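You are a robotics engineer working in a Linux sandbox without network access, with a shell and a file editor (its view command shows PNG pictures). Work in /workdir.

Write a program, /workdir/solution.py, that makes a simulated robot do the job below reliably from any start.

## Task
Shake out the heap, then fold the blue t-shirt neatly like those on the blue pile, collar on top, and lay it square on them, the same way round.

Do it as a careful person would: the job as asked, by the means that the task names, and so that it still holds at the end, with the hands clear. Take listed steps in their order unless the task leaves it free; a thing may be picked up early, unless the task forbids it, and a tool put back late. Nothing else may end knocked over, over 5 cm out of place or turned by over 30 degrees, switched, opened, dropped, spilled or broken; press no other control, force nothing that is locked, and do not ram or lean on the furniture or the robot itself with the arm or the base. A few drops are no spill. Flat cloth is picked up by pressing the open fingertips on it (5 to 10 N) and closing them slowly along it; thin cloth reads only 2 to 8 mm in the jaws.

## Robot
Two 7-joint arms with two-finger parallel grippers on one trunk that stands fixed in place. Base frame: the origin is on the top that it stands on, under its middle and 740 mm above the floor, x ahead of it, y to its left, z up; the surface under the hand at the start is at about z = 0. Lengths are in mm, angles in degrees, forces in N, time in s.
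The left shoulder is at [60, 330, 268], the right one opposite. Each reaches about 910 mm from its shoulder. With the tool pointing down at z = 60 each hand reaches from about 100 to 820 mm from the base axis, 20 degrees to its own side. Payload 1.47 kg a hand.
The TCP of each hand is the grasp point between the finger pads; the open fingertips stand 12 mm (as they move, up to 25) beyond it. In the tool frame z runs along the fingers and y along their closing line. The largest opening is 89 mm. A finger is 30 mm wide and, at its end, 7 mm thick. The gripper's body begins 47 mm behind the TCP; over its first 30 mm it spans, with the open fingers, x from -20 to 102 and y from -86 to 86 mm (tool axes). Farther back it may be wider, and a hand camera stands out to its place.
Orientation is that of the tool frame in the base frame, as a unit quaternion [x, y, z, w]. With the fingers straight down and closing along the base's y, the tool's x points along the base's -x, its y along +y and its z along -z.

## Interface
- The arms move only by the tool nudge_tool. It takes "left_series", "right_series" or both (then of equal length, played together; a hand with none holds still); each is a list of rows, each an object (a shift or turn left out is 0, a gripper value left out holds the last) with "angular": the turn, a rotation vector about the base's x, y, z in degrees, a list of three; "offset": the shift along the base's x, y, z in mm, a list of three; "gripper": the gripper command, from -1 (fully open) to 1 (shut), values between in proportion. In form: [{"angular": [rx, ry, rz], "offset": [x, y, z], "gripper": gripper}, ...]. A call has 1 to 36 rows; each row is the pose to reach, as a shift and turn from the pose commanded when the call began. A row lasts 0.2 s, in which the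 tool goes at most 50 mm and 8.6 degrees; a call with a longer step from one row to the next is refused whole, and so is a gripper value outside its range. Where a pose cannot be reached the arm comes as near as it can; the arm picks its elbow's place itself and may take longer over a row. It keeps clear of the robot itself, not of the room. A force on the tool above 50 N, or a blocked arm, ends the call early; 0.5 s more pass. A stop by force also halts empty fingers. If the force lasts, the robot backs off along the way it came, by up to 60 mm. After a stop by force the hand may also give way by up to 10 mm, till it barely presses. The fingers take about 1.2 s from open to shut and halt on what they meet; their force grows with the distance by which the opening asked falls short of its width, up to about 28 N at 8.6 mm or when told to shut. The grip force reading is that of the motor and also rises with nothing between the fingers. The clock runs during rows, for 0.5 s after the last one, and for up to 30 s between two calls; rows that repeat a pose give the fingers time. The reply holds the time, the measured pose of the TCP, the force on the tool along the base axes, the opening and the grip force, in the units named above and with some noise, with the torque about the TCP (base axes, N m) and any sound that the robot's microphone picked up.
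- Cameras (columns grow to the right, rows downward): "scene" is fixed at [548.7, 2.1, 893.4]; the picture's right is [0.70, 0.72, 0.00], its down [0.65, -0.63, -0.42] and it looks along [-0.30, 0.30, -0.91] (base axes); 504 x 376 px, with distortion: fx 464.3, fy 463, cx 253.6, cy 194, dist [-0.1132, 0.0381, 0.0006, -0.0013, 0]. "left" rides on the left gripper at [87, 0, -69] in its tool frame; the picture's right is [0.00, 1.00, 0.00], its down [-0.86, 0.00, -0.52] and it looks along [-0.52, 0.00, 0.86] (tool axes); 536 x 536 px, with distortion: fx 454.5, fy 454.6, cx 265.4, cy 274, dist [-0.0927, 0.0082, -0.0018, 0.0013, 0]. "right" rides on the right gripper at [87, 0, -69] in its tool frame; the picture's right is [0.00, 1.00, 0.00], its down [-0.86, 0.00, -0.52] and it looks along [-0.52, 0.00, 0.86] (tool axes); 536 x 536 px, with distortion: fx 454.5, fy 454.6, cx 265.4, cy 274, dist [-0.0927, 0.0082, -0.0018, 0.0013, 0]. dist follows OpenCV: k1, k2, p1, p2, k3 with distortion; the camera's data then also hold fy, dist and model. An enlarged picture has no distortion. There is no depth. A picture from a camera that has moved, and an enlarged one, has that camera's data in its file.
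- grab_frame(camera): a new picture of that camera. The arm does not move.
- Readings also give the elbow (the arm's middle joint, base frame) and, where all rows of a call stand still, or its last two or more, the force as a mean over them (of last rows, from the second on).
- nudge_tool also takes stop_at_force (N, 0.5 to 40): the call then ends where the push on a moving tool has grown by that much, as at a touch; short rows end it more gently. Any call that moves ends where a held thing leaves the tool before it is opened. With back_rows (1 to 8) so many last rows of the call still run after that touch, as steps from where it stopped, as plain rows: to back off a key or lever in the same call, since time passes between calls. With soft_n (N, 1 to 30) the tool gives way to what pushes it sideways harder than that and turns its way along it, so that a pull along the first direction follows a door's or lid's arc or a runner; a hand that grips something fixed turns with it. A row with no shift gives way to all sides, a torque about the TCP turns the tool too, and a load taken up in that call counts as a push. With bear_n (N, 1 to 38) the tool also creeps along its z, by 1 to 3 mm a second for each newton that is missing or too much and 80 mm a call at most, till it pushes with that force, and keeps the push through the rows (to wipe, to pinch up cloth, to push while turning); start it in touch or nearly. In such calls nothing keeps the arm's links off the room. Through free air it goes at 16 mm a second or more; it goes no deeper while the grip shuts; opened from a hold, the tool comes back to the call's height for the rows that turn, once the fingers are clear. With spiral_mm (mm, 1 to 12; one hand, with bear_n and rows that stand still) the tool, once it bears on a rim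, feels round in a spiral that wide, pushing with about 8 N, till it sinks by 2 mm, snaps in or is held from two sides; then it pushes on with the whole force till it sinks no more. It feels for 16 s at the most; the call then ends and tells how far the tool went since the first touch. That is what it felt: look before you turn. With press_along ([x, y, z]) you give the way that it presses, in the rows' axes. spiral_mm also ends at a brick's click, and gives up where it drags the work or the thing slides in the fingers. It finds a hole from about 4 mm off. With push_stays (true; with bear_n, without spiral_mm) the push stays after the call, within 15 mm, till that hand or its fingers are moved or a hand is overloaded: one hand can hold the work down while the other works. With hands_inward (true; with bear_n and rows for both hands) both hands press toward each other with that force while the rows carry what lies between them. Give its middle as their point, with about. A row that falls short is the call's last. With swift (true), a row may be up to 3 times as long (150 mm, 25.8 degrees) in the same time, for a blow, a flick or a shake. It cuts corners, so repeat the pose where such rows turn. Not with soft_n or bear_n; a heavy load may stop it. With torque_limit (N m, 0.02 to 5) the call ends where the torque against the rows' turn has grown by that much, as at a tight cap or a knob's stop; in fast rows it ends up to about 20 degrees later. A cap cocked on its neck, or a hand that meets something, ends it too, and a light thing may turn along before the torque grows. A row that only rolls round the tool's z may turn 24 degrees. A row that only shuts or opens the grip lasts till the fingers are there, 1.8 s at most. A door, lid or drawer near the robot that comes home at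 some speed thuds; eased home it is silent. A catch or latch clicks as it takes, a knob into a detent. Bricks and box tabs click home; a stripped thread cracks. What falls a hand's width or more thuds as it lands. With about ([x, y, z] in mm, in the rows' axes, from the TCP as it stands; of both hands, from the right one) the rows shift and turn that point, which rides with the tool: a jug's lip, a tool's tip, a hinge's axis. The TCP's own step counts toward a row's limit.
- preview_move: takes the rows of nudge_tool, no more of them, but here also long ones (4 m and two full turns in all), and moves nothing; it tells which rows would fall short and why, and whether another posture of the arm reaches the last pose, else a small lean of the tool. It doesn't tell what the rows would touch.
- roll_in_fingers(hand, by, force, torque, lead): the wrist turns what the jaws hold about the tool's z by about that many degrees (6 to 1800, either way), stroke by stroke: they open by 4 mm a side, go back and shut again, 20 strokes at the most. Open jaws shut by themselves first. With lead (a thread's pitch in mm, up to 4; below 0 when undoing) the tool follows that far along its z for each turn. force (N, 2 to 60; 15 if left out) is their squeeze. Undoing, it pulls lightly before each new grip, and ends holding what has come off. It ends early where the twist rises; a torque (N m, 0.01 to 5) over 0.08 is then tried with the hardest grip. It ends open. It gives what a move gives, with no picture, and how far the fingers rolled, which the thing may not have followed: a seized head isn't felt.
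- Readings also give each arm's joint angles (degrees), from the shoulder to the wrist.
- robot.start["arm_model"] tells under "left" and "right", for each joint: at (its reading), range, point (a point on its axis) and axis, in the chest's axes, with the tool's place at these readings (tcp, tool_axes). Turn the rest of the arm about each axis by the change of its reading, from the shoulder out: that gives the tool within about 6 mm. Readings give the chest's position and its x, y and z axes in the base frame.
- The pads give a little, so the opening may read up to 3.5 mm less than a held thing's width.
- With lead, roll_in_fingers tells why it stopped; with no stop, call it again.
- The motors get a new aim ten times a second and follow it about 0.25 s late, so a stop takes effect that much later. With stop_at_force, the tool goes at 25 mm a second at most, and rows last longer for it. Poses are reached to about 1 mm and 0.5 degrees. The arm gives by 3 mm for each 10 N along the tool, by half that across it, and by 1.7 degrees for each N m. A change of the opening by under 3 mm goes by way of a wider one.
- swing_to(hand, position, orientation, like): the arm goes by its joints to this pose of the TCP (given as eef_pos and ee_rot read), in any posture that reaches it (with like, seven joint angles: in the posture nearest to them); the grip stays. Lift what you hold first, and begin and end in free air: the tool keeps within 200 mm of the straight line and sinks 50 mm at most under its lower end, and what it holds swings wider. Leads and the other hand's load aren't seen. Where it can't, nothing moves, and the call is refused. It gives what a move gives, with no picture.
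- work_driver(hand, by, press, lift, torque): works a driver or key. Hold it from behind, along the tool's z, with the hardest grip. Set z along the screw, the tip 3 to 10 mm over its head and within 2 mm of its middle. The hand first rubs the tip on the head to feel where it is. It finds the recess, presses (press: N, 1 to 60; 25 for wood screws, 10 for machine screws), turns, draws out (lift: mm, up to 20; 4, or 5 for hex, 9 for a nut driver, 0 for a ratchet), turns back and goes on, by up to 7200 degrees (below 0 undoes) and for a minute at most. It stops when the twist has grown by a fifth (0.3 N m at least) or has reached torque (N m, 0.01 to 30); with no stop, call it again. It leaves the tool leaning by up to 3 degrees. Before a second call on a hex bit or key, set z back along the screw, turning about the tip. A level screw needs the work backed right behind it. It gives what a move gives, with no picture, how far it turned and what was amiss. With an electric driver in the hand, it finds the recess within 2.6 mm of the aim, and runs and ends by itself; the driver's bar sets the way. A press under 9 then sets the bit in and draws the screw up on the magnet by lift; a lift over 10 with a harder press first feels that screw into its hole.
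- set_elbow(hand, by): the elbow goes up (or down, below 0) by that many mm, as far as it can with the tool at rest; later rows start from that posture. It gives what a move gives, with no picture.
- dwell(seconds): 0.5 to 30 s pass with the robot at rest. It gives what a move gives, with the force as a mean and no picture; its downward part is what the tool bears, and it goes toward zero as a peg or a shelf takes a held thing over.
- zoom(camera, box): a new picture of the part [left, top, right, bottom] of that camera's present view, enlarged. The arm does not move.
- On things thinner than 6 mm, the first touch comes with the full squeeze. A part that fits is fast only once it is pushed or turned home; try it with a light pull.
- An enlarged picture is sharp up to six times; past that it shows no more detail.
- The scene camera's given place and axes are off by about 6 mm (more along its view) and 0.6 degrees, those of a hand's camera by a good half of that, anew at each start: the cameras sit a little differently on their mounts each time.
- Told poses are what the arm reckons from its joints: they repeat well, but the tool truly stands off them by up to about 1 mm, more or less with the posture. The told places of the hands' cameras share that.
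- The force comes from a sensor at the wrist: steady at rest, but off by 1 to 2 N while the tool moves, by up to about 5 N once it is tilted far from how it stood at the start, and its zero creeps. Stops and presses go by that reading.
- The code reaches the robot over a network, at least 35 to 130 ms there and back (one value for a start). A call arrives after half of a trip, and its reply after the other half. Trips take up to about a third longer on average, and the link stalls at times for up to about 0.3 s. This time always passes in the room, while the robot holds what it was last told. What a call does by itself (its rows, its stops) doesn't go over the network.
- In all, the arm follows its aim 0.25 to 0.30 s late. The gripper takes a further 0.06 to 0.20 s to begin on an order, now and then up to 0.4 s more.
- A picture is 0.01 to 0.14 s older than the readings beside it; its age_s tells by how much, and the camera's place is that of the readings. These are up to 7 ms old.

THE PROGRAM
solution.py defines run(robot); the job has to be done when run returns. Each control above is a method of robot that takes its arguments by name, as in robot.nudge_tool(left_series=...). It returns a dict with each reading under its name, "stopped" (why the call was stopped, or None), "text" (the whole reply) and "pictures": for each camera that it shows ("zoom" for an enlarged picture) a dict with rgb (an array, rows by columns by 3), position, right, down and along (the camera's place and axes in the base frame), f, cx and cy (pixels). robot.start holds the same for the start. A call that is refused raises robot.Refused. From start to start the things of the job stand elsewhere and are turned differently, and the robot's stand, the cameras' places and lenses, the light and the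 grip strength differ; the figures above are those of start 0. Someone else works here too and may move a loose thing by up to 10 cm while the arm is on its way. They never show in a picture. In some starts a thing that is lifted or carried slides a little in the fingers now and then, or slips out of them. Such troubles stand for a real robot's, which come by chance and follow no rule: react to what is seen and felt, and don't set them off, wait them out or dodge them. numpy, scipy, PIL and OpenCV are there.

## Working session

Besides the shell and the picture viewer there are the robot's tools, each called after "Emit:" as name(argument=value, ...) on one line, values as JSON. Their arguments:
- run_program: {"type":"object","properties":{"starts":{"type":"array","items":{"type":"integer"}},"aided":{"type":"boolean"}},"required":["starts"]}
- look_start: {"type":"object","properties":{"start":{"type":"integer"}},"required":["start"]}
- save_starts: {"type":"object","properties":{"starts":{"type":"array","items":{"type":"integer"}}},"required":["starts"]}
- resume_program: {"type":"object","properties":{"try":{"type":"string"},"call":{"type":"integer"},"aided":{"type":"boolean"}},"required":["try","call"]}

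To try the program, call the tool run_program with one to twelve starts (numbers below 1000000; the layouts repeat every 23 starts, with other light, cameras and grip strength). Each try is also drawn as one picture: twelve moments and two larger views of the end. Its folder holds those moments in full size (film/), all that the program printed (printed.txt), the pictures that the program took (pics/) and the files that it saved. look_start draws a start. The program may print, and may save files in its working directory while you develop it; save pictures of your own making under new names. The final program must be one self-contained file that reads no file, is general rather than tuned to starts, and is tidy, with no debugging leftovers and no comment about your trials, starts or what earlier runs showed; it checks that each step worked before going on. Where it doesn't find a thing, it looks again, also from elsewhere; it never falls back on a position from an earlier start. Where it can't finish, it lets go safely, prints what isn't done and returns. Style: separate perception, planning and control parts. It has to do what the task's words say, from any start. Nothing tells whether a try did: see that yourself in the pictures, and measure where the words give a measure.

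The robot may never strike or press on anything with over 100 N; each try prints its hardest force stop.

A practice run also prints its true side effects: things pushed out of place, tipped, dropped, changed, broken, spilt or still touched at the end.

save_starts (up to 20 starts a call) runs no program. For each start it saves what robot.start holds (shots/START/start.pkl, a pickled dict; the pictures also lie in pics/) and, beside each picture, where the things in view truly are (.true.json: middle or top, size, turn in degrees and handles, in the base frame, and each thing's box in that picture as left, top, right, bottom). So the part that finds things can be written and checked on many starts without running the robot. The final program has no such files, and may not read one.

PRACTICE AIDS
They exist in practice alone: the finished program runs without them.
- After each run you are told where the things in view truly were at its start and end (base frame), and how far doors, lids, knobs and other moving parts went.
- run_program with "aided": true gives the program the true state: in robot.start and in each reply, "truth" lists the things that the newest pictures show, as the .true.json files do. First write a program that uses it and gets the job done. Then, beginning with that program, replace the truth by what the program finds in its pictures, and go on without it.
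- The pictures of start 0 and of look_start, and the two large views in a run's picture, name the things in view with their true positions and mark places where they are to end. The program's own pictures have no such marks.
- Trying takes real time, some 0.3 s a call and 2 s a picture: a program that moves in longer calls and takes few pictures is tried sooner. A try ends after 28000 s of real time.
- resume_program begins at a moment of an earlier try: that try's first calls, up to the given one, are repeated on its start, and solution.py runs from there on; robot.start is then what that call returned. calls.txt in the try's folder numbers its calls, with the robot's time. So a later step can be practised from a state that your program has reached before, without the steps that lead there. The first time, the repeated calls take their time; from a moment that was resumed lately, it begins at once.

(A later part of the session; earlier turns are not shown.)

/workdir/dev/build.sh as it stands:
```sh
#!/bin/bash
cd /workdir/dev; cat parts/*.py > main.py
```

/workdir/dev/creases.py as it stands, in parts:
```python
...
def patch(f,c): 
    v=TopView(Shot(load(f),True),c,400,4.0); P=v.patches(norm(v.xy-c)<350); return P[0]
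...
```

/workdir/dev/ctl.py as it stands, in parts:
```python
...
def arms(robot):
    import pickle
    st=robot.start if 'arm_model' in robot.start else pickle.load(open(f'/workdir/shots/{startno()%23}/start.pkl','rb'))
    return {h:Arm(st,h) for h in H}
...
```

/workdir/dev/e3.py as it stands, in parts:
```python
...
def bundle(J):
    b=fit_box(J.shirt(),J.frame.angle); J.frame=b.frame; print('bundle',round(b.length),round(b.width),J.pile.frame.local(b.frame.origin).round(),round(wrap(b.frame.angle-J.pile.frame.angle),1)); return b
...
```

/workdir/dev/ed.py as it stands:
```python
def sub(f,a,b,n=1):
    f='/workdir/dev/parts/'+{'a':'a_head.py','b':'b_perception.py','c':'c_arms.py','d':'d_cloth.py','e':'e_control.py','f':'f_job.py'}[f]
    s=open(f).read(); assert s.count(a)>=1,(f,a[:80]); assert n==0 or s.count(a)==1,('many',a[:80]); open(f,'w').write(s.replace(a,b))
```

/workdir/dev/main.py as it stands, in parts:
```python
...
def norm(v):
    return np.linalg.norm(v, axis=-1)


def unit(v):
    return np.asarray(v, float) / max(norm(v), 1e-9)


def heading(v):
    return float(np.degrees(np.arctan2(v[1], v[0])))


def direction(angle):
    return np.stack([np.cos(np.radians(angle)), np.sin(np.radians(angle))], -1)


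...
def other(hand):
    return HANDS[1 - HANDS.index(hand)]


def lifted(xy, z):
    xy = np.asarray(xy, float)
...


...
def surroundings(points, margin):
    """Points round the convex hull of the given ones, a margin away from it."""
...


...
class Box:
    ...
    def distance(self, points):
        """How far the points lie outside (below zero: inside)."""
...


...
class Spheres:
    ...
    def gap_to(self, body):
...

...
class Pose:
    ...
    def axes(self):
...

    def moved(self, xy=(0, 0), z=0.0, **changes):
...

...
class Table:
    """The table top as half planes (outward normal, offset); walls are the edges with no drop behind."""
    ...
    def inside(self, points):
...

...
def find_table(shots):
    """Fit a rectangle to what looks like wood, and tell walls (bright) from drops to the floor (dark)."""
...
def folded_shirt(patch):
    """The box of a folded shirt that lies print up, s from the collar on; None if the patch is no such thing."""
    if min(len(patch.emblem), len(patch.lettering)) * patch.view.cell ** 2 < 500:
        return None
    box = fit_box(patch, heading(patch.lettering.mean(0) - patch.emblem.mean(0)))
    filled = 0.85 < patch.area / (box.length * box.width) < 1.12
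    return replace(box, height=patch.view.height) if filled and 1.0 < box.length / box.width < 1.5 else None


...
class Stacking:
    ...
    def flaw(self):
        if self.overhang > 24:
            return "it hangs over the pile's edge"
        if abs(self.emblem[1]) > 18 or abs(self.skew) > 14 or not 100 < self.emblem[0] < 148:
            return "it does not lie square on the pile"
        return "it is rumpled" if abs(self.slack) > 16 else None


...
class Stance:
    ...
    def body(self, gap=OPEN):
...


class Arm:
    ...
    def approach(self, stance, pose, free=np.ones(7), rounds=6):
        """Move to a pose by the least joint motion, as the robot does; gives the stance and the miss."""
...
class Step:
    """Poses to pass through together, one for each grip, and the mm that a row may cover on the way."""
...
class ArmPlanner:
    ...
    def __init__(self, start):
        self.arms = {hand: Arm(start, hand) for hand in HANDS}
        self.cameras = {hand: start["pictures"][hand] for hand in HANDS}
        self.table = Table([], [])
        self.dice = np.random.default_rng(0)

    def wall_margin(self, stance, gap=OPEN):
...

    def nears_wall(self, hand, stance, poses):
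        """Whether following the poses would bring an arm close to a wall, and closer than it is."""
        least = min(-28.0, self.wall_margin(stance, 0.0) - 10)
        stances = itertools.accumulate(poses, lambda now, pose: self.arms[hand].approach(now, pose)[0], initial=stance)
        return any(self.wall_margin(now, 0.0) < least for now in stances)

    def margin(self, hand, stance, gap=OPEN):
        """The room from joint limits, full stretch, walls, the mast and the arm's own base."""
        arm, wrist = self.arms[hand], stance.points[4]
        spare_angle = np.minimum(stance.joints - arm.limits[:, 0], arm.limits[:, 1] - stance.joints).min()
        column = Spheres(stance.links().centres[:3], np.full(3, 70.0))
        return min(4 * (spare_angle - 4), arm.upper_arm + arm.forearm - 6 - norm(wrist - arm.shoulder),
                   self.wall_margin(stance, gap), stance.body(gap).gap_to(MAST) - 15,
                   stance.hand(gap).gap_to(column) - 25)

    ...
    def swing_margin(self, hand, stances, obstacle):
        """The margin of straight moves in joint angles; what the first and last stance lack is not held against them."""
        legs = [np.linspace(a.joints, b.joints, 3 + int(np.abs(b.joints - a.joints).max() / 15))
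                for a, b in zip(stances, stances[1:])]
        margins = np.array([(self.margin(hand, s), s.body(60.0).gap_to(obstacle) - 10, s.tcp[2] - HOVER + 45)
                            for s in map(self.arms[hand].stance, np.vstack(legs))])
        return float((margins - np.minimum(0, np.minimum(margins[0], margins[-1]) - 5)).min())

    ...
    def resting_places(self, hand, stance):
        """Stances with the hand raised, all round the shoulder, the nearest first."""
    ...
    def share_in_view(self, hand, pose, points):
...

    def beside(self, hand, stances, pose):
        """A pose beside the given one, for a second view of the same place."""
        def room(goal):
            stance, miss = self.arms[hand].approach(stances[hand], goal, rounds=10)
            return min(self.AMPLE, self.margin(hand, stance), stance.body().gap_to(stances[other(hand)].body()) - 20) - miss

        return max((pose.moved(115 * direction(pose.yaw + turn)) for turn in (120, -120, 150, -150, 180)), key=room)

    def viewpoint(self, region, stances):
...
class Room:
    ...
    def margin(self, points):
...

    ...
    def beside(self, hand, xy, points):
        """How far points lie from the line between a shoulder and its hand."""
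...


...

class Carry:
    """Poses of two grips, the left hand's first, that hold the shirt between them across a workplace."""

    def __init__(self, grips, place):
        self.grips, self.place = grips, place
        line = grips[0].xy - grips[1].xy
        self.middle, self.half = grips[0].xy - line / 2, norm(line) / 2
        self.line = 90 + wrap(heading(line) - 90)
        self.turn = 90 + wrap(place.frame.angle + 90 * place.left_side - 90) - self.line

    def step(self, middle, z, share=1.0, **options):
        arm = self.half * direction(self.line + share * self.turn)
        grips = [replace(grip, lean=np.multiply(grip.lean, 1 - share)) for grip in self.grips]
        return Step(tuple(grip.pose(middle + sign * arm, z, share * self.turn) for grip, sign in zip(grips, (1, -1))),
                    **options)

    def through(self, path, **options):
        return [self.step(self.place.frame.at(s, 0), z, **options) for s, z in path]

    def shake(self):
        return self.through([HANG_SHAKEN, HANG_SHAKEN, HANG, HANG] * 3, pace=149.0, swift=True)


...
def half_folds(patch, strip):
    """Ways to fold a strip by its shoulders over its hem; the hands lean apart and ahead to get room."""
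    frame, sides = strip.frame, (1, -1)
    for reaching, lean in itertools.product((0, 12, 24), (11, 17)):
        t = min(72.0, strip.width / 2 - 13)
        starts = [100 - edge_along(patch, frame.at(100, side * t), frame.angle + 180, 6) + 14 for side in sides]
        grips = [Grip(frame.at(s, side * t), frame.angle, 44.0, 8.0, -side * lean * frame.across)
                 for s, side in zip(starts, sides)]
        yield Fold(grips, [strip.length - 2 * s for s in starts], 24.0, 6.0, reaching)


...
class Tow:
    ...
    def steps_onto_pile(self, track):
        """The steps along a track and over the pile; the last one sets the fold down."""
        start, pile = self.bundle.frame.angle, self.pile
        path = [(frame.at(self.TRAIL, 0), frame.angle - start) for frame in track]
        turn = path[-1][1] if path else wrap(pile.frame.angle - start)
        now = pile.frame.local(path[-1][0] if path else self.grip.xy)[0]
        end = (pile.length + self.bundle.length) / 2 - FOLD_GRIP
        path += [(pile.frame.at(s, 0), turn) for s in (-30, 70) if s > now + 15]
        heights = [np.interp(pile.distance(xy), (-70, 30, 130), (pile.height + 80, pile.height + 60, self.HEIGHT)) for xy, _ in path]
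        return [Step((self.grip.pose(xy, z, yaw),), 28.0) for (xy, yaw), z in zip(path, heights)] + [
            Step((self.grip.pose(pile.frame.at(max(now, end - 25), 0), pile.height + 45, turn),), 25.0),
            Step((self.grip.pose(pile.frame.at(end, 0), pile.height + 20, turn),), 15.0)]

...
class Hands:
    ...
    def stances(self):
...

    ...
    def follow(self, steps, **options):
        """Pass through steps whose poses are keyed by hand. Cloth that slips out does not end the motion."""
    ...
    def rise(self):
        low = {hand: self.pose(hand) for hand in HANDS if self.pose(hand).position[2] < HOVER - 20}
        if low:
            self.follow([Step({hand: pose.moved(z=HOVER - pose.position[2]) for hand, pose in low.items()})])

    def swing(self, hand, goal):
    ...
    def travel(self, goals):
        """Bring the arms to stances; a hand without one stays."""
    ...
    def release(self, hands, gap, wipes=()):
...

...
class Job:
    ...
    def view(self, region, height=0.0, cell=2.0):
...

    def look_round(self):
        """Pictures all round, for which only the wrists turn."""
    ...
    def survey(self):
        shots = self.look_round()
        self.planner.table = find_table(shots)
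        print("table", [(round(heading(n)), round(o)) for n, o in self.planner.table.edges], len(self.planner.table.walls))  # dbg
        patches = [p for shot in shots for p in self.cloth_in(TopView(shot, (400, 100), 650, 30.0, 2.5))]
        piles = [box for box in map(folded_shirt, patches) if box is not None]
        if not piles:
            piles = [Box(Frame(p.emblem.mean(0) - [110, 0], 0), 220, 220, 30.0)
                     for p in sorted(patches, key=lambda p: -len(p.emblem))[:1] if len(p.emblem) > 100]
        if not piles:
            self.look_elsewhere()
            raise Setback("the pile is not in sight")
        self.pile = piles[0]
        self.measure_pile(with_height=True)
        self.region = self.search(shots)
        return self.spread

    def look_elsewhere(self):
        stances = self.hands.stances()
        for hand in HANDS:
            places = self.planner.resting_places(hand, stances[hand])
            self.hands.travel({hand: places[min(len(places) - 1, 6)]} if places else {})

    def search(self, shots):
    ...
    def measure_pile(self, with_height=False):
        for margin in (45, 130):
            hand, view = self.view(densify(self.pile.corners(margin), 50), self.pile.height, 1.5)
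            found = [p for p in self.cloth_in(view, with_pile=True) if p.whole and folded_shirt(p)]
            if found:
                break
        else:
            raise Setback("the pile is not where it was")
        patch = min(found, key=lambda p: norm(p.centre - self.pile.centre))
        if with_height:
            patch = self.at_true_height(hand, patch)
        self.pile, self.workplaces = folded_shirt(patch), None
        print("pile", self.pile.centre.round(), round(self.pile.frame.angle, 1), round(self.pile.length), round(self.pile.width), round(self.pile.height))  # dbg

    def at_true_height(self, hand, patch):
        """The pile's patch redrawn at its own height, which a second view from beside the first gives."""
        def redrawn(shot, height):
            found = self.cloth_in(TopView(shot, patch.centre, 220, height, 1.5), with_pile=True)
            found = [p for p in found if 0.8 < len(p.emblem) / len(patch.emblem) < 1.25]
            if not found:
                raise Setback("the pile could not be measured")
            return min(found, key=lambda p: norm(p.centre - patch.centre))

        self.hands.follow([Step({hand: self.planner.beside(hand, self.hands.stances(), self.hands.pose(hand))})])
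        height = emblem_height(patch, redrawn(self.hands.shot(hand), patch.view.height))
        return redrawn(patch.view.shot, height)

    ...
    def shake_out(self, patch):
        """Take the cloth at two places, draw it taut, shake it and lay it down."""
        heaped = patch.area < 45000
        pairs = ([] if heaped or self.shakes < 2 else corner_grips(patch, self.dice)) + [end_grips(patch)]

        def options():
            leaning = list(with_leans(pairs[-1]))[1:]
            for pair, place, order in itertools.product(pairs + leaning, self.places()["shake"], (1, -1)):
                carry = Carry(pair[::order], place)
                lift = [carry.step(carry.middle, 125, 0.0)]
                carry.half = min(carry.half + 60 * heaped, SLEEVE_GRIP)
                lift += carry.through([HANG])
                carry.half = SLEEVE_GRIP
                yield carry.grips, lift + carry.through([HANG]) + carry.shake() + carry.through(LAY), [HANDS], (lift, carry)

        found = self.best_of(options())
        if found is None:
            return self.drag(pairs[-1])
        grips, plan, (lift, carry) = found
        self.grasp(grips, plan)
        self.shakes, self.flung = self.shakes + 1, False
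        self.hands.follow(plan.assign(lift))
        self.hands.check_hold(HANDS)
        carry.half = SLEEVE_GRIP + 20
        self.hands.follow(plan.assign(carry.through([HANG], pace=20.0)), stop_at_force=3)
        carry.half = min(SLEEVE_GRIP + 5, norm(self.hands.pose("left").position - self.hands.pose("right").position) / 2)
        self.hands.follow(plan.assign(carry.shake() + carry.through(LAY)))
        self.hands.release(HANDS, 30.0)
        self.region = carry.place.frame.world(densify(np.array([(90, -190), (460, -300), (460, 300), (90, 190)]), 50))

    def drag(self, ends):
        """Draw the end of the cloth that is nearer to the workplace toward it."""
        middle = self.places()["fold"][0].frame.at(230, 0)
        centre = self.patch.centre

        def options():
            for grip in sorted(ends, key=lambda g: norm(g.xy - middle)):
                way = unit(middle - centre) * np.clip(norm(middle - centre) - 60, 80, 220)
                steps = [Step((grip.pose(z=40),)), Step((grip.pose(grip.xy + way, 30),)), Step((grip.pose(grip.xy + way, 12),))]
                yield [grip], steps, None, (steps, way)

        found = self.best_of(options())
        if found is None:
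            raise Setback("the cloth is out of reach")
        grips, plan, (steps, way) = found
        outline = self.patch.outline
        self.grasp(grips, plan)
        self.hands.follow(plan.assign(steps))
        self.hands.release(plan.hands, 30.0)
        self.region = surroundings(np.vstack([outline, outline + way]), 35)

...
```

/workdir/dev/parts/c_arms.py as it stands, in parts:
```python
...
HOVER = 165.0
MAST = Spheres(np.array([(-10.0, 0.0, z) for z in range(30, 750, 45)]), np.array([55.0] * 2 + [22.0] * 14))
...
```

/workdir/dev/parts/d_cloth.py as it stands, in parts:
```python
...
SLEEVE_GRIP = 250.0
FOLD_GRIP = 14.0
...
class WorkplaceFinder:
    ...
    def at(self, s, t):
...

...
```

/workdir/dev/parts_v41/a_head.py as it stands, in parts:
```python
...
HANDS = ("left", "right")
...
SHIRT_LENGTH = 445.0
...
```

```bash
cd /workdir/dev; cp -r parts parts_v43; cat > /tmp/e1.py <<'EOF'
from ed import sub
# 1 survey
sub('c','''    def beside(self, hand, stances, pose):
        """A pose beside the given one, for a second view of the same place."""
        def room(goal):
            stance, miss = self.arms[hand].approach(stances[hand], goal, rounds=10)
            return min(self.AMPLE, self.margin(hand, stance), stance.body().gap_to(stances[other(hand)].body()) - 20) - miss

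        return max((pose.moved(115 * direction(pose.yaw + turn)) for turn in (120, -120, 150, -150, 180)), key=room)
''','''    def beside(self, hand, stances, pose, points):
        """A pose beside the given one, for a second view of the same points."""
        def merit(goal):
            stance, miss = self.arms[hand].approach(stances[hand], goal, rounds=10)
            room = min(10.0, self.margin(hand, stance), stance.body().gap_to(stances[other(hand)].body()) - 20)
            return room - miss + 100 * self.share_in_view(hand, goal, points)

        turns = (120, -120, 150, -150, 180, 90, -90, 45, -45, 0)
        return max((pose.moved(115 * direction(pose.yaw + turn)) for turn in turns), key=merit)
''')
sub('f','''        self.hands.follow([Step({hand: self.planner.beside(hand, self.hands.stances(), self.hands.pose(hand))})])
''','''        points = lifted(surroundings(patch.emblem, 40), patch.view.height)
        self.hands.follow([Step({hand: self.planner.beside(hand, self.hands.stances(), self.hands.pose(hand), points)})])
''')
sub('f','''        shots = self.look_round()
        self.planner.table = find_table(shots)
''','''        self.pile = None
        shots = self.look_round()
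        self.planner.table = find_table(shots)
''')
sub('f','''        stances = self.hands.stances()
        for hand in HANDS:
            places = self.planner.resting_places(hand, stances[hand])
            self.hands.travel({hand: places[min(len(places) - 1, 6)]} if places else {})
''','''        """Bring a camera over some other part of the table, for the next look round."""
        spots = self.dice.uniform((150, -450), (650, 450), (40, 2))
        self.view(surroundings(spots[self.planner.table.inside(spots).clip(0, 120).argmax()][None], 100))
''')
# 2 route
sub('c','''        margins = np.array([(self.margin(hand, s), s.body(60.0).gap_to(obstacle) - 10, s.tcp[2] - HOVER + 45)
''','''        margins = np.array([(self.margin(hand, s), (s.body(60.0).gap_to(obstacle) - 10) / 4, s.tcp[2] - HOVER + 45)
''')
sub('e','''        low = {hand: self.pose(hand) for hand in HANDS if self.pose(hand).position[2] < HOVER - 20}
        if low:
            self.follow([Step({hand: pose.moved(z=HOVER - pose.position[2]) for hand, pose in low.items()})])
''','''        """Lift the hands that are low: straight up, or else away from the other arm."""
        def lift(hand, aside):
            pose, post = self.pose(hand), self.planner.arms[other(hand)].shoulder
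            return pose.moved(aside * unit((pose.position - post)[:2]), HOVER - pose.position[2])

        for aside in (0.0, 100.0):
            low = {hand: lift(hand, aside) for hand in HANDS if self.pose(hand).position[2] < HOVER - 40}
            try:
                return self.follow([Step(low)] if low else [])
            except Setback:
                if aside:
                    raise
''')
# 3 pile as obstacle
sub('c','''        self.table = Table([], [])
        self.dice''','''        self.table, self.pile = Table([], []), None
        self.dice''')
sub('c','''    def nears_wall(self''','''    def pile_margin(self, stance):
        """The room between the shut fingertips and the pile, from beside or from above."""
        if self.pile is None:
            return np.inf
        tip = stance.tcp + 24.0 * stance.axes[:, 2]
        return max(self.pile.distance(tip[:2]) - 22, 2 * (tip[2] - self.pile.height + 4))

    def nears_wall(self''')
sub('c','''"""The room from joint limits, full stretch, walls, the mast and the arm's own base."""''','''"""The room from joint limits, full stretch, walls, the pile, the mast and the arm's own base."""''')
sub('c','''                   self.wall_margin(stance, gap), stance.body(gap).gap_to(MAST) - 15,''','''                   self.wall_margin(stance, gap), self.pile_margin(stance), stance.body(gap).gap_to(MAST) - 15,''')
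sub('f','''        self.pile, self.workplaces = folded_shirt(patch), None
''','''        self.pile = self.planner.pile = folded_shirt(patch)
        self.workplaces = None
''')
sub('f','''        middle = self.places()["fold"][0].frame.at(230, 0)
        centre = self.patch.centre

        def options():
            for grip in sorted(ends, key=lambda g: norm(g.xy - middle)):
                way = unit(middle - centre) * np.clip(norm(middle - centre) - 60, 80, 220)
                steps''','''        middle = self.places()["fold"][0].frame.at(230, 0)

        def options():
            for grip, way in drag_ways(self.patch, ends, middle, self.room()):
                steps''')
sub('f','''"""Draw the end of the cloth that is nearer to the workplace toward it."""''','''"""Draw the cloth by one of its ends toward the workplace."""''')
sub('d','''class Carry:''','''def drag_ways(patch, ends, goal, room):
    """Pairs of a grip and a way to draw it, first those that lead toward the goal over clear ground."""
    def cost(option):
        grip, way = option
        ground = room.margin(grip.xy + np.outer(np.linspace(0.3, 1, 8), way)).min()
        return norm(grip.xy + way - goal) + 5 * max(0.0, 50 - ground)

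    length = np.clip(norm(goal - patch.centre) - 60, 80, 220)
    ways = length * direction(heading(goal - patch.centre) + np.arange(-90, 91, 30))
    return sorted(itertools.product(ends, ways), key=cost)


class Carry:''')
sub('f','''        heaped = patch.area < 45000
''','''        heaped = patch.area < 45000
''')
sub('f','''carry.half = min(carry.half + 60 * heaped, SLEEVE_GRIP)''','''carry.half = min(carry.half + 60 * (heaped and not self.shakes), SLEEVE_GRIP)''')
# 4 hem curl
sub('f','''        self.hands.release(HANDS, 30.0)
        self.flung = True''','''        self.hands.release(HANDS, 30.0, [20.0 * place.frame.along] * 2)
        self.flung = True''')
sub('d','''[strip.length - 2 * s for s in starts]''','''[max(strip.length, SHIRT_LENGTH - 11) - 2 * s for s in starts]''')
sub('b','''filled and 1.0 < box.length / box.width < 1.5''','''filled and 0.97 < box.length / box.width < 1.5''')
# 5 placement
sub('d','''end = (pile.length + self.bundle.length) / 2 - FOLD_GRIP''','''end = (pile.length + self.bundle.length) / 2 - FOLD_GRIP - 4''')
sub('b','''if self.overhang > 24:''','''if self.overhang > 29:''')
EOF
python3 /tmp/e1.py; grep -n "" /workdir/runs/043_start2441/log.txt | grep ">>" | cut -c1-220 | head -90
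```

```text
14:>> table [(44, 462), (-136, 330), (134, 1494), (-47, 846)] 1
19:>> pile [ 627. -219.] 35.0 217 177 37
20:>> places 0 [([586.0, -195.0], np.float64(202.5), 15), ([94.0, -385.0], np.float64(22.5), -7), ([265.0, -277.0], np.float64(52.5), -29)] [0.0, 0.0]
23:>> spread: area 27 hem None print True
24:>>   plan () () -999
25:>>   plan () () -999
26:>>   plan () () -999
27:>>   plan () () -999
28:>>   plan () () -999
29:>>   plan () () -999
30:>>   plan () () -999
31:>>   plan () () -999
32:>>   plan () () -999
33:>>   plan () () -999
34:>>   plan () () -999
35:>>   plan () () -999
36:>>   plan () () -999
37:>>   plan () () -999
38:>>   plan () () -999
39:>>   plan () () -999
40:>>   plan ('left', 'right') (0, 0) -30
41:>>   plan () () -999
42:>>   plan ('left', 'right') (0, 0) -30
43:>>   plan () () -999
44:>>   plan () () -999
45:>>   plan () () -999
46:>>   plan () () -999
47:>>   plan () () -999
48:>>   plan () () -999
49:>>   plan () () -999
50:>>   plan () () -999
51:>>   plan () () -999
52:>>   plan ('left', 'right') (0, 0) -43
53:>>   plan () () -999
54:>>   plan ('left', 'right') (0, 0) -55
55:>>   plan () () -999
56:>>   plan ('left', 'right') (0, 0) -9
57:>>   plan () () -999
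58:>>   plan ('left', 'right') (0, 0) -9
59:>>   plan () () -999
60:>>   plan ('right',) (0,) 38
66:>> pinch {'right': 2.0}
70:>> pinch {'right': 3.2}
78:>> spread: area 41 hem None print True
79:>>   plan ('left', 'right') (0, 180) 9
87:>> pinch {'left': 4.4, 'right': 2.4}
99:>> spread: area 31 hem None print False
100:>>   plan () () -999
101:>>   plan () () -999
102:>>   plan () () -999
103:>>   plan () () -999
104:>>   plan () () -999
105:>>   plan () () -999
106:>>   plan () () -999
107:>>   plan () () -999
108:>>   plan () () -999
109:>>   plan () () -999
110:>>   plan () () -999
111:>>   plan () () -999
112:>>   plan () () -999
113:>>   plan () () -999
114:>>   plan () () -999
115:>>   plan () () -999
116:>>   plan () () -999
117:>>   plan () () -999
118:>>   plan () () -999
119:>>   plan () () -999
120:>>   plan () () -999
121:>>   plan () () -999
122:>>   plan () () -999
123:>>   plan () () -999
124:>>   plan () () -999
125:>>   plan () () -999
126:>>   plan () () -999
127:>>   plan () () -999
128:>>   plan () () -999
129:>>   plan () () -999
130:>>   plan () () -999
131:>>   plan () () -999
132:>>   plan () () -999
133:>>   plan () () -999
134:>>   plan () () -999
135:>>   plan () () -999
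136:>>   plan ('right',) (180,) 76
142:>> pinch {'right': 0.0}
146:>> pinch {'right': 0.8}
150:>> pinch {'right': 2.4}
157:>> spread: area 27 hem None print False
158:>>   plan () () -999
159:>>   plan () () -999Traceback (most recent call last):
  File "/tmp/e1.py", line 1, in <module>
    from ed import sub
ModuleNotFoundError: No module named 'ed'
```

```bash
cd /workdir/dev; PYTHONPATH=. python3 /tmp/e1.py && ./build.sh && python3 -c "import main" && cat t_l3.py && python3 t_l3.py 3; ls ../runs/043_start2441/ ../runs/043_start2441/pics | head -60
```

```text
from sim import *
n=int(sys.argv[1]); st,pl,pile,heap=layout(n); room=Room(pl,pile,np.zeros((0,2))); W=WorkplaceFinder(room); a=W.for_shaking(); b=W.for_folding()
k=.6; im=np.full((900,900,3),255,np.uint8); P=lambda p:(int(450-(p[1]+50)*k),int(450-(p[0]-250)*k))
g=np.stack(np.meshgrid(np.arange(900),np.arange(900)),-1); xy=np.stack([250+(450-g[...,1])/k,-50+(450-g[...,0])/k],-1)
im[pl.table.inside(xy)>0]=(200,220,235); im[pl.table.wall_distance(xy)<0]=(120,120,120)
for h,c in zip(HANDS,((0,160,0),(0,0,200))):
    m=(room.reach(h,xy.reshape(-1,2),10)>0).reshape(900,900).astype(np.uint8); cv2.drawContours(im,cv2.findContours(m,cv2.RETR_LIST,cv2.CHAIN_APPROX_NONE)[0],-1,c,1)
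    cv2.circle(im,P(pl.arms[h].shoulder),int(65*k),c,-1)
cv2.circle(im,P(MAST.centres[0]),int(55*k),(0,0,0),-1)
poly=lambda q,c:cv2.polylines(im,[np.array([P(p) for p in q])],True,c,2,cv2.LINE_AA)
poly(pile.corners(),(255,0,0)); cv2.circle(im,P(pile.frame.origin),6,(255,0,0),-1); poly(np.array(heap['corners'])[:,:2],(200,100,0))
for w in a: poly(w.outline,(200,0,200))
for w in b: poly(w.outline,(0,0,0))
cv2.imwrite('/workdir/view/a.png',im)
../runs/043_start2441/:
calls.txt
film
film.png
log.txt
main_used.py
pics
printed.txt
solution.py

../runs/043_start2441/pics:
000_left.json
000_left.png
000_right.json
000_right.png
000_scene.json
000_scene.png
001_scene.json
001_scene.png
002_left.json
002_left.png
003_right.json
003_right.png
005_left.json
005_left.png
008_left.json
008_left.png
010_right.json
010_right.png
013_right.json
013_right.png
016_right.json
016_right.png
018_right.json
018_right.png
021_right.json
021_right.png
025_right.json
025_right.png
038_left.json
038_left.png
044_left.json
044_left.png
045_right.json
045_right.png
061_right.json
061_right.png
065_right.json
065_right.png
082_right.json
082_right.png
086_right.json
086_right.png
094_right.json
094_right.png
099_left.json
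099_left.png
100_right.json
100_right.png
114_scene.json
```

View /workdir/view/a.png

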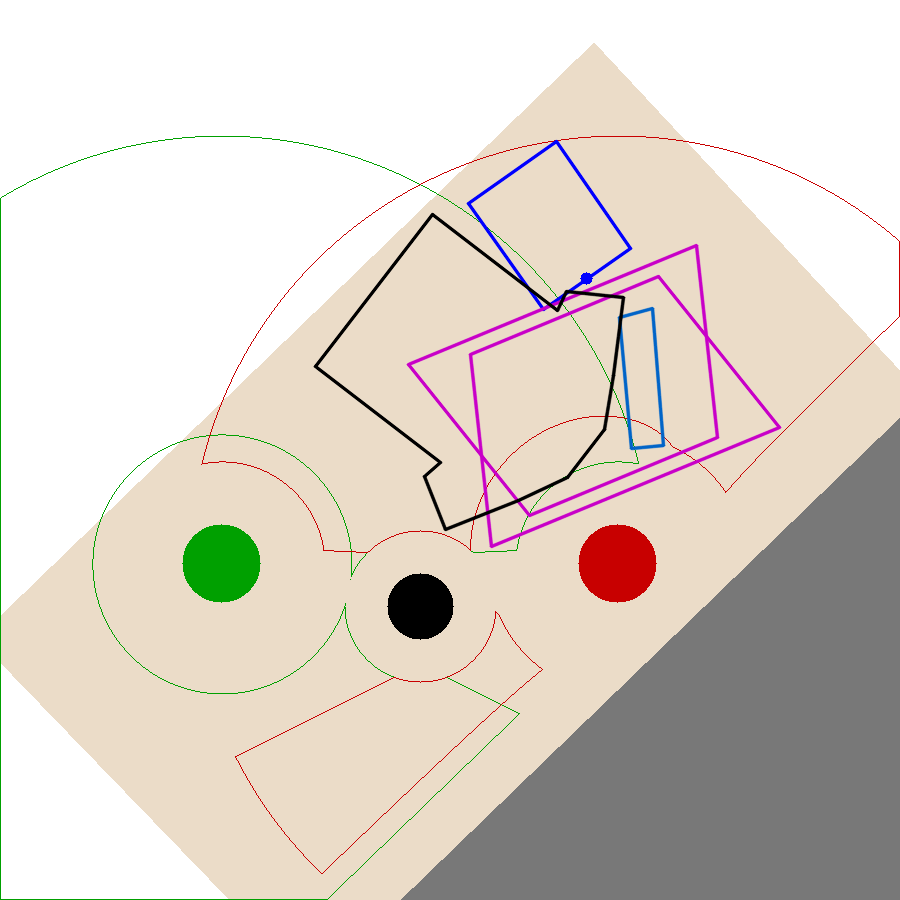

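View /workdir/runs/043_start2441/film.png

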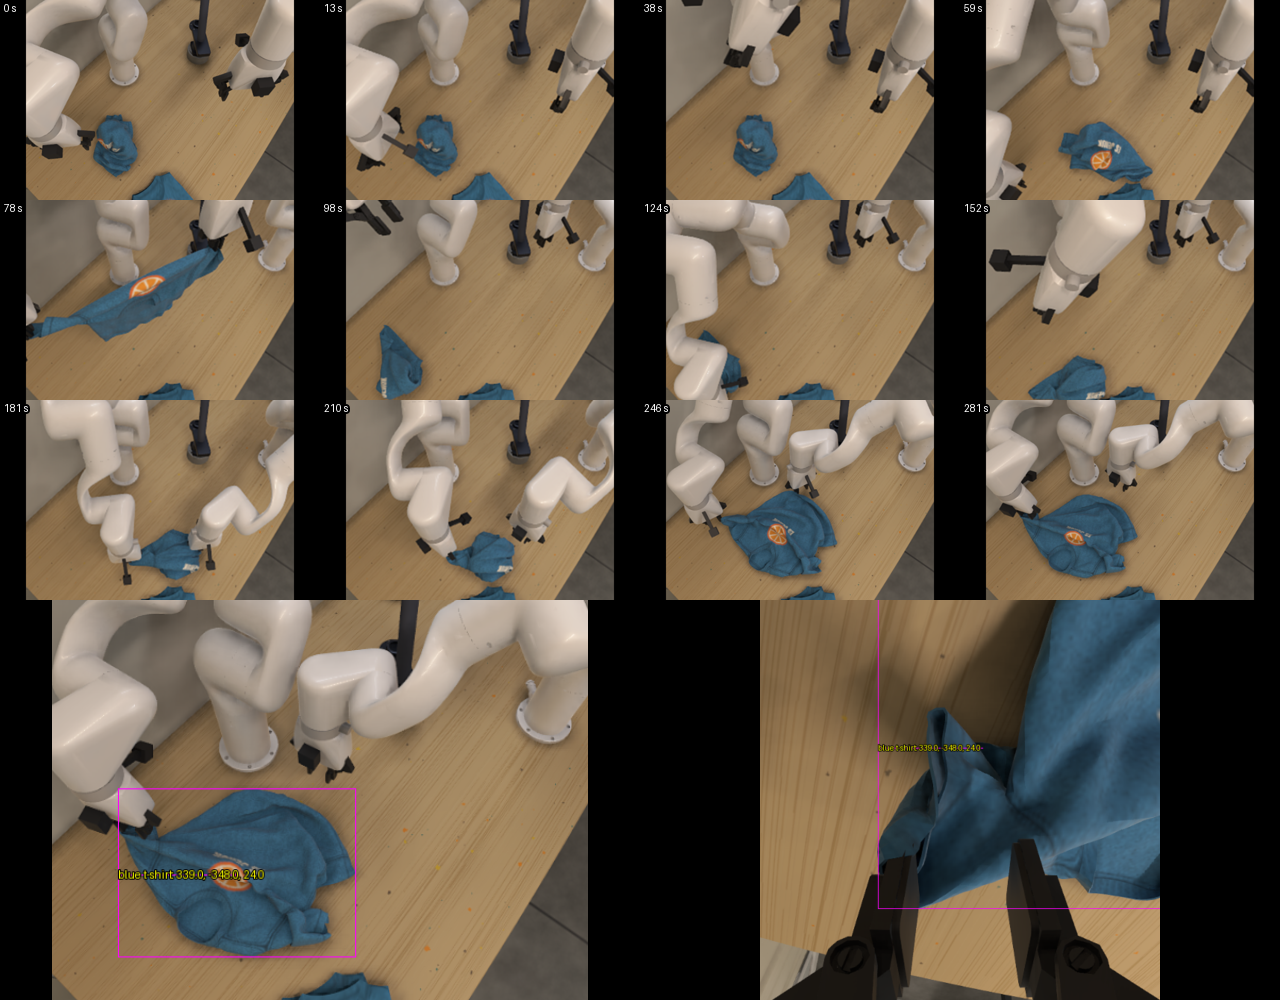

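```bash
cd /workdir/dev; sed -n 76,99p /workdir/runs/043_start2441/log.txt | cut -c1-330; grep -n "" /workdir/runs/043_start2441/log.txt | sed -n '157,$p' | grep -v "plan () ()" | cut -c1-260 | head -90
```

```text
   T {'centre': [411.0, -282.0, 22.0], 'corners': [[531.0, -161.0, 11.0], [498.0, -111.0, 5.0], [322.0, -420.0, 9.0], [394.0, -440.0, 9.0]], 'top_z': 73.0, 'own_corners': [[409.0, -247.0, 2.0], [405.0, -324.0, 1.0], [328.0, -409.0, 1.0], [520.0, -175.0, 7.0]], 'lies_open': 0.31, 'neck': [439.0, -354.0, 2.0]}
   P ([665.0, -205.0, 31.0], 96.0)
>> spread: area 41 hem None print True
>>   plan ('left', 'right') (0, 180) 9
#31 [368] t=65.9 nudge 1  l[383, -235, 375] g34.0 F0 r[548, -508, 239] g34.0 F0 
#32 [371] t=68.3 swing   l[499, -123, 169] g34.0 F0 r[548, -507, 240] g34.0 F0 l dq2 [16, 41, 42, 77, -28, 71, 36] 
#33 [374] t=71.2 swing   l[499, -123, 169] g34.0 F0 r[348, -428, 169] g34.0 F0 r dq2 [-32, -29, 13, 154, 8, 55, 0] 
#34 [376] look left
#35 [377] look right
#36 [386] t=73.0 nudge 4  l[498, -123, 29] g34.0 F0 r[348, -427, 30] g34.0 F0 
#37 [440] t=75.4 nudge 9 ['bear_n'] l[499, -124, 28] g4.4 F6 r[350, -428, 26] g2.4 F7 
>> pinch {'left': 4.4, 'right': 2.4}
#38 [512] t=78.5 nudge 12  l[285, -69, 445] g4.4 F5 r[460, -492, 446] g2.4 F5 
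#39 [558] t=80.0 nudge 3 ['stop_at_force'] l[280, -59, 446] g2.0 F0 r[463, -504, 447] g2.0 F0 J[14.4, -1.8, 44.8, 82.0, 1.6, 99.4, 83.4][-25.5, -2.6, 2.3, 83.3, -0.3, 99.5, -47.4] ["stopped in row 2 (right hand): the force on the tool changed by as much as was asked; the commanded pose now lies on the row's line, as far along as
#40 [619] t=83.5 nudge 12 ['swift'] l[282, -60, 448] g0.0 F1 r[464, -505, 448] g2.0 F1 
#41 [700] t=87.9 nudge 15  l[105, -132, 33] g0.0 F0 r[290, -577, 34] g2.0 F0 
#42 [746] t=90.9 nudge 6  l[105, -132, 165] g30.0 F0 r[290, -577, 164] g30.0 F0 
#43 [761] t=93.5 swing   l[168, -173, 385] g30.0 F1 r[291, -577, 164] g30.0 F0 l dq2 [56, -16, 20, 118, 3, 46, 111] 
#44 [762] t=94.9 swing   l[109, 43, 239] g30.0 F0 r[291, -577, 164] g30.0 F0 l dq2 [77, -37, 2, 147, 1, 69, 111] 
#45 [765] t=97.8 swing   l[109, 44, 239] g30.0 F1 r[288, -383, 556] g30.0 F0 r dq3 [-48, -34, -1, 96, 34, 120, -87] 
#46 [767] t=99.4 nudge 1  l[109, 44, 239] g30.0 F1 r[288, -383, 556] g88.4 F0 
#47 [768] look right
   T {'centre': [466.0, -508.0, 27.0], 'corners': [[520.0, -433.0, 47.0], [283.0, -555.0, 3.0], [273.0, -574.0, 9.0], [548.0, -553.0, 42.0]], 'top_z': 85.0, 'own_corners': [[517.0, -474.0, 2.0], [471.0, -450.0, 39.0], [281.0, -567.0, 1.0], [516.0, -538.0, 1.0]], 'lies_open': 0.22, 'neck': [485.0, -429.0, 53.0]}
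>> spread: area 31 hem None print False
157:>> spread: area 27 hem None print False
194:>>   plan ('right',) (0,) 46
195:#64 [1135] t=151.6 nudge 1  l[109, 44, 239] g30.0 F1 r[420, -359, 475] g34.4 F0 
196:#65 [1138] t=154.7 swing   l[109, 44, 239] g30.0 F0 r[486, -282, 168] g34.4 F0 r dq9 [15, -3, -9, 131, 0, 52, -4] 
197:#66 [1139] look right
198:   P ([676.0, -201.0, 31.0], 96.0)
199:#67 [1149] t=156.2 nudge 4  l[109, 44, 239] g30.0 F1 r[489, -282, 37] g35.6 F11 
200:#68 [1183] t=158.6 nudge 9 ['bear_n'] l[109, 44, 239] g30.0 F0 r[487, -280, 37] g2.4 F5 
201:>> pinch {'right': 2.4}
202:#69 [1202] t=160.6 nudge 7  l[109, 44, 239] g30.0 F0 r[414, -71, 36] g2.4 F5 
203:#70 [1235] t=164.1 nudge 6  l[109, 44, 239] g30.0 F0 r[413, -73, 162] g30.0 F1 
204:#71 [1240] t=166.9 swing   l[109, 44, 239] g30.0 F0 r[474, -273, 376] g30.0 F0 r dq3 [21, -5, 2, 101, -28, 95, 112] 
205:#72 [1241] t=168.5 nudge 1  l[109, 44, 239] g30.0 F0 r[474, -272, 375] g88.8 F0 
206:#73 [1242] look right
207:   T {'centre': [438.0, -168.0, 21.0], 'corners': [[525.0, -166.0, 19.0], [398.0, -75.0, 19.0], [344.0, -164.0, 27.0], [432.0, -334.0, 5.0]], 'top_z': 64.0, 'own_corners': [[429.0, -147.0, 2.0], [385.0, -146.0, 32.0], [432.0, -334.0, 5.0], [483.0, -170.0, 
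208:>> spread: area 27 hem None print False
209:>>   plan ('left', 'right') (0, 180) 8
210:#74 [1245] t=171.7 nudge 1  l[109, 44, 240] g34.0 F0 r[474, -272, 375] g34.0 F0 
211:#75 [1247] t=173.9 swing   l[416, -69, 169] g34.0 F1 r[475, -272, 375] g34.0 F0 l dq0 [7, 21, 45, 106, -17, 59, 61] 
212:#76 [1250] t=177.0 swing   l[416, -69, 169] g34.0 F0 r[427, -333, 169] g34.0 F0 r dq1 [-14, -15, 14, 143, 4, 52, -5] 
213:#77 [1251] look left
214:#78 [1252] look right
215:#79 [1258] t=178.7 nudge 4  l[417, -72, 34] g34.8 F9 r[429, -333, 30] g34.0 F0 
216:#80 [1290] t=181.1 nudge 9 ['bear_n'] l[416, -70, 32] g2.0 F5 r[429, -333, 28] g3.2 F5 
217:>> pinch {'left': 2.0, 'right': 3.2}
218:#81 [1306] t=182.3 nudge 3  l[415, -67, 52] g34.0 F0 r[429, -333, 28] g3.2 F5 
219:#82 [1315] t=183.1 nudge 1  l[417, -78, 34] g34.4 F5 r[429, -333, 28] g3.2 F5 
220:#83 [1343] t=185.5 nudge 9 ['bear_n'] l[416, -78, 30] g0.4 F4 r[429, -333, 28] g3.2 F5 
221:>> pinch {'left': 0.4}
222:#84 [1356] t=186.8 nudge 3  l[416, -74, 52] g33.6 F1 r[429, -333, 28] g3.2 F5 
223:#85 [1363] t=187.7 nudge 1  l[417, -85, 33] g34.0 F6 r[429, -333, 28] g3.2 F5 
224:#86 [1388] t=190.1 nudge 9 ['bear_n'] l[417, -85, 29] g0.0 F5 r[429, -333, 28] g3.2 F5 
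225:>> pinch {'left': 0.0}
226:>> Setback: the fingers got no hold of the cloth
227:#87 [1395] t=190.9 nudge 1  l[417, -85, 29] g0.0 F5 r[429, -333, 28] g3.2 F5 
228:#88 [1415] t=193.1 nudge 1  l[417, -85, 30] g34.0 F2 r[430, -333, 28] g34.0 F0 
229:#89 [1425] t=194.5 nudge 4  l[416, -83, 161] g34.0 F1 r[427, -333, 160] g34.0 F0 
230:#90 [1427] look scene
231:   T {'centre': [442.0, -191.0, 21.0], 'corners': [[534.0, -192.0, 23.0], [404.0, -94.0, 11.0], [349.0, -198.0, 28.0], [428.0, -342.0, 7.0]], 'top_z': 63.0, 'own_corners': [[432.0, -174.0, 2.0], [387.0, -177.0, 32.0], [429.0, -332.0, 1.0], [488.0, -189.0, 
232:#91 [1428] look left
233:#92 [1429] look right
234:#93 [1432] t=198.0 swing   l[417, -82, 161] g34.0 F1 r[428, -333, 160] g34.0 F0 l dq0 [13, 22, 40, 104, -16, 58, -57] 
235:#94 [1434] look left
236:#95 [1436] t=201.0 swing   l[417, -83, 161] g34.0 F0 r[428, -333, 160] g34.0 F0 l dq1 [13, 23, 41, 104, -17, 58, -164] 
237:#96 [1438] look left
238:#97 [1440] t=204.3 swing   l[417, -83, 161] g34.0 F1 r[427, -333, 160] g34.0 F0 r dq1 [-15, -14, 14, 143, 4, 50, 113] 
239:#98 [1442] look right
240:#99 [1446] t=209.9 swing   l[417, -83, 161] g34.0 F0 r[427, -333, 159] g34.0 F0 r dq3 [-11, -14, 11, 143, 3, 50, -125] 
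241:#100 [1447] look right
242:#101 [1452] t=214.8 swing   l[408, -179, 376] g34.0 F1 r[427, -333, 159] g34.0 F0 l dq13 [43, 4, 12, 99, -1, 45, 1] 
243:#102 [1454] t=216.9 swing   l[408, -179, 376] g34.0 F0 r[367, -585, 239] g34.0 F0 r dq2 [-38, -13, -1, 129, 0, 64, -124] 
244:#103 [1455] t=218.5 nudge 1  l[408, -179, 376] g88.8 F0 r[367, -586, 239] g34.0 F0 
245:#104 [1456] look left
246:>> spread: area 23 hem None print False
247:>>   plan ('left', 'right') (0, 180) 10
248:#105 [1458] t=220.8 nudge 1  l[408, -179, 376] g34.0 F0 r[367, -586, 239] g34.0 F0 
249:#106 [1459] t=222.8 swing   l[420, -98, 169] g34.0 F1 r[367, -586, 239] g34.0 F0 l dq1 [12, 26, 44, 99, -20, 61, 65] 
250:#107 [1462] t=226.6 swing   l[420, -98, 169] g34.0 F1 r[426, -338, 168] g34.0 F0 r dq2 [-30, -17, 28, 143, 10, 53, -11] 
251:#108 [1464] look left
252:#109 [1465] look right
253:#110 [1470] t=228.3 nudge 4  l[421, -101, 34] g34.8 F8 r[426, -339, 31] g34.0 F0 
254:#111 [1496] t=230.7 nudge 9 ['bear_n'] l[421, -100, 32] g3.2 F6 r[427, -339, 27] g3.2 F5 
255:>> pinch {'left': 3.2, 'right': 3.2}
256:#112 [1527] t=234.0 nudge 11  l[304, -117, 448] g4.4 F14 r[440, -442, 446] g2.8 F14 
257:#113 [1536] t=235.3 nudge 5 ['stop_at_force'] l[302, -116, 451] g4.0 F13 r[439, -440, 445] g2.8 F13 J[25.6, 14.5, 45.9, 66.2, -10.3, 101.7, 91.2][-32.6, -11.0, 13.4, 91.9, 3.4, 100.0, -43.1] ["stopped in row 1 (right hand): the force on the tool changed by
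258:#114 [1565] t=238.3 nudge 12 ['swift'] l[306, -121, 450] g4.0 F13 r[439, -445, 450] g2.8 F14 
259:#115 [1591] t=242.0 nudge 15  l[163, -183, 74] g3.6 F12 r[280, -512, 56] g2.8 F12 J[40.1, 28.7, 41.4, 114.3, -25.7, 46.2, 119.6][-41.6, -14.7, 2.4, 165.3, 0.9, 29.8, -62.5] ['left hand out of reach, approached as far as the arm can: row 14 (row 14: the arm
260:>> Setback: the left hand fell short of its goal
261:#116 [1597] t=242.8 nudge 1  l[163, -184, 45] g3.6 F12 r[280, -512, 44] g2.4 F12 
262:#117 [1608] t=244.7 nudge 1  l[163, -184, 44] g33.6 F0 r[280, -512, 44] g33.6 F0 
263:#118 [1612] t=245.6 nudge 3  l[163, -184, 44] g33.6 F1 r[283, -517, 87] g33.6 F1 J[42.4, 32.1, 38.4, 114.4, -28.6, 43.0, 121.4][-41.3, -20.6, 1.8, 163.6, 0.3, 36.6, -62.0] ['left hand out of reach, approached as far as the arm can: row 1 (row 1: the arm wo
264:>> Setback: the left hand fell short of its goal
265:#119 [1614] look scene
266:   T {'centre': [341.0, -268.0, 14.0], 'corners': [[404.0, -78.0, 2.0], [165.0, -227.0, 17.0], [286.0, -498.0, 58.0], [502.0, -290.0, 15.0]], 'top_z': 76.0, 'own_corners': [[364.0, -81.0, 2.0], [200.0, -190.0, 2.0], [287.0, -485.0, 58.0], [484.0, -168.0, 1
267:#120 [1615] look left
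268:   T {'centre': [341.0, -268.0, 14.0], 'corners': [[404.0, -78.0, 2.0], [165.0, -227.0, 17.0], [285.0, -498.0, 58.0], [502.0, -290.0, 15.0]], 'top_z': 76.0, 'own_corners': [[364.0, -81.0, 2.0], [200.0, -190.0, 2.0], [286.0, -485.0, 58.0], [484.0, -168.0, 1
269:#121 [1617] look right
270:   T {'centre': [341.0, -268.0, 14.0], 'corners': [[404.0, -78.0, 2.0], [165.0, -227.0, 17.0], [285.0, -498.0, 59.0], [502.0, -290.0, 15.0]], 'top_z': 77.0, 'own_corners': [[364.0, -81.0, 2.0], [200.0, -190.0, 2.0], [286.0, -485.0, 59.0], [484.0, -168.0, 1
271:#122 [1637] t=249.0 swing   l[164, -185, 44] g33.6 F0 r[283, -517, 88] g33.6 F0 l dq0 [42, 32, 38, 114, -28, 43, 1] 
272:#123 [1639] look left
273:   T {'centre': [341.0, -268.0, 14.0], 'corners': [[404.0, -78.0, 2.0], [164.0, -228.0, 16.0], [285.0, -498.0, 59.0], [502.0, -290.0, 15.0]], 'top_z': 77.0, 'own_corners': [[363.0, -81.0, 2.0], [200.0, -190.0, 2.0], [286.0, -485.0, 59.0], [484.0, -168.0, 1
274:#124 [1657] t=252.3 swing   l[163, -185, 44] g33.6 F1 r[283, -517, 88] g33.6 F0 l dq2 [40, 33, 40, 114, -30, 43, -117] 
275:#125 [1659] look left
276:   T {'centre': [341.0, -268.0, 14.0], 'corners': [[404.0, -78.0, 2.0], [164.0, -227.0, 15.0], [285.0, -498.0, 59.0], [502.0, -290.0, 15.0]], 'top_z': 77.0, 'own_corners': [[364.0, -82.0, 2.0], [199.0, -190.0, 2.0], [286.0, -485.0, 59.0], [484.0, -168.0, 1
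277:#126 [1678] t=255.5 swing   l[163, -185, 44] g33.6 F0 r[284, -518, 88] g33.6 F0 r dq1 [-41, -20, 2, 163, 0, 36, 57] 
278:#127 [1680] look right
279:   T {'centre': [351.0, -290.0, 15.0], 'corners': [[384.0, -89.0, 2.0], [181.0, -259.0, 21.0], [307.0, -539.0, 64.0], [506.0, -288.0, 13.0]], 'top_z': 77.0, 'own_corners': [[346.0, -94.0, 2.0], [200.0, -228.0, 2.0], [303.0, -528.0, 58.0], [484.0, -168.0, 1
280:#128 swing_to REFUSED it found no way there; nothing moved
281:>> refused right [-42. -21.   2. 164.   1.  37.  57.] [-41. -21.   2. 164.   0.  37. 165.] [  41.   33.   41.  114.  -30.   44. -118.]
282:#129 [1703] t=259.5 nudge 15  l[163, -185, 44] g33.6 F0 r[283, -517, 88] g33.6 F0 
```

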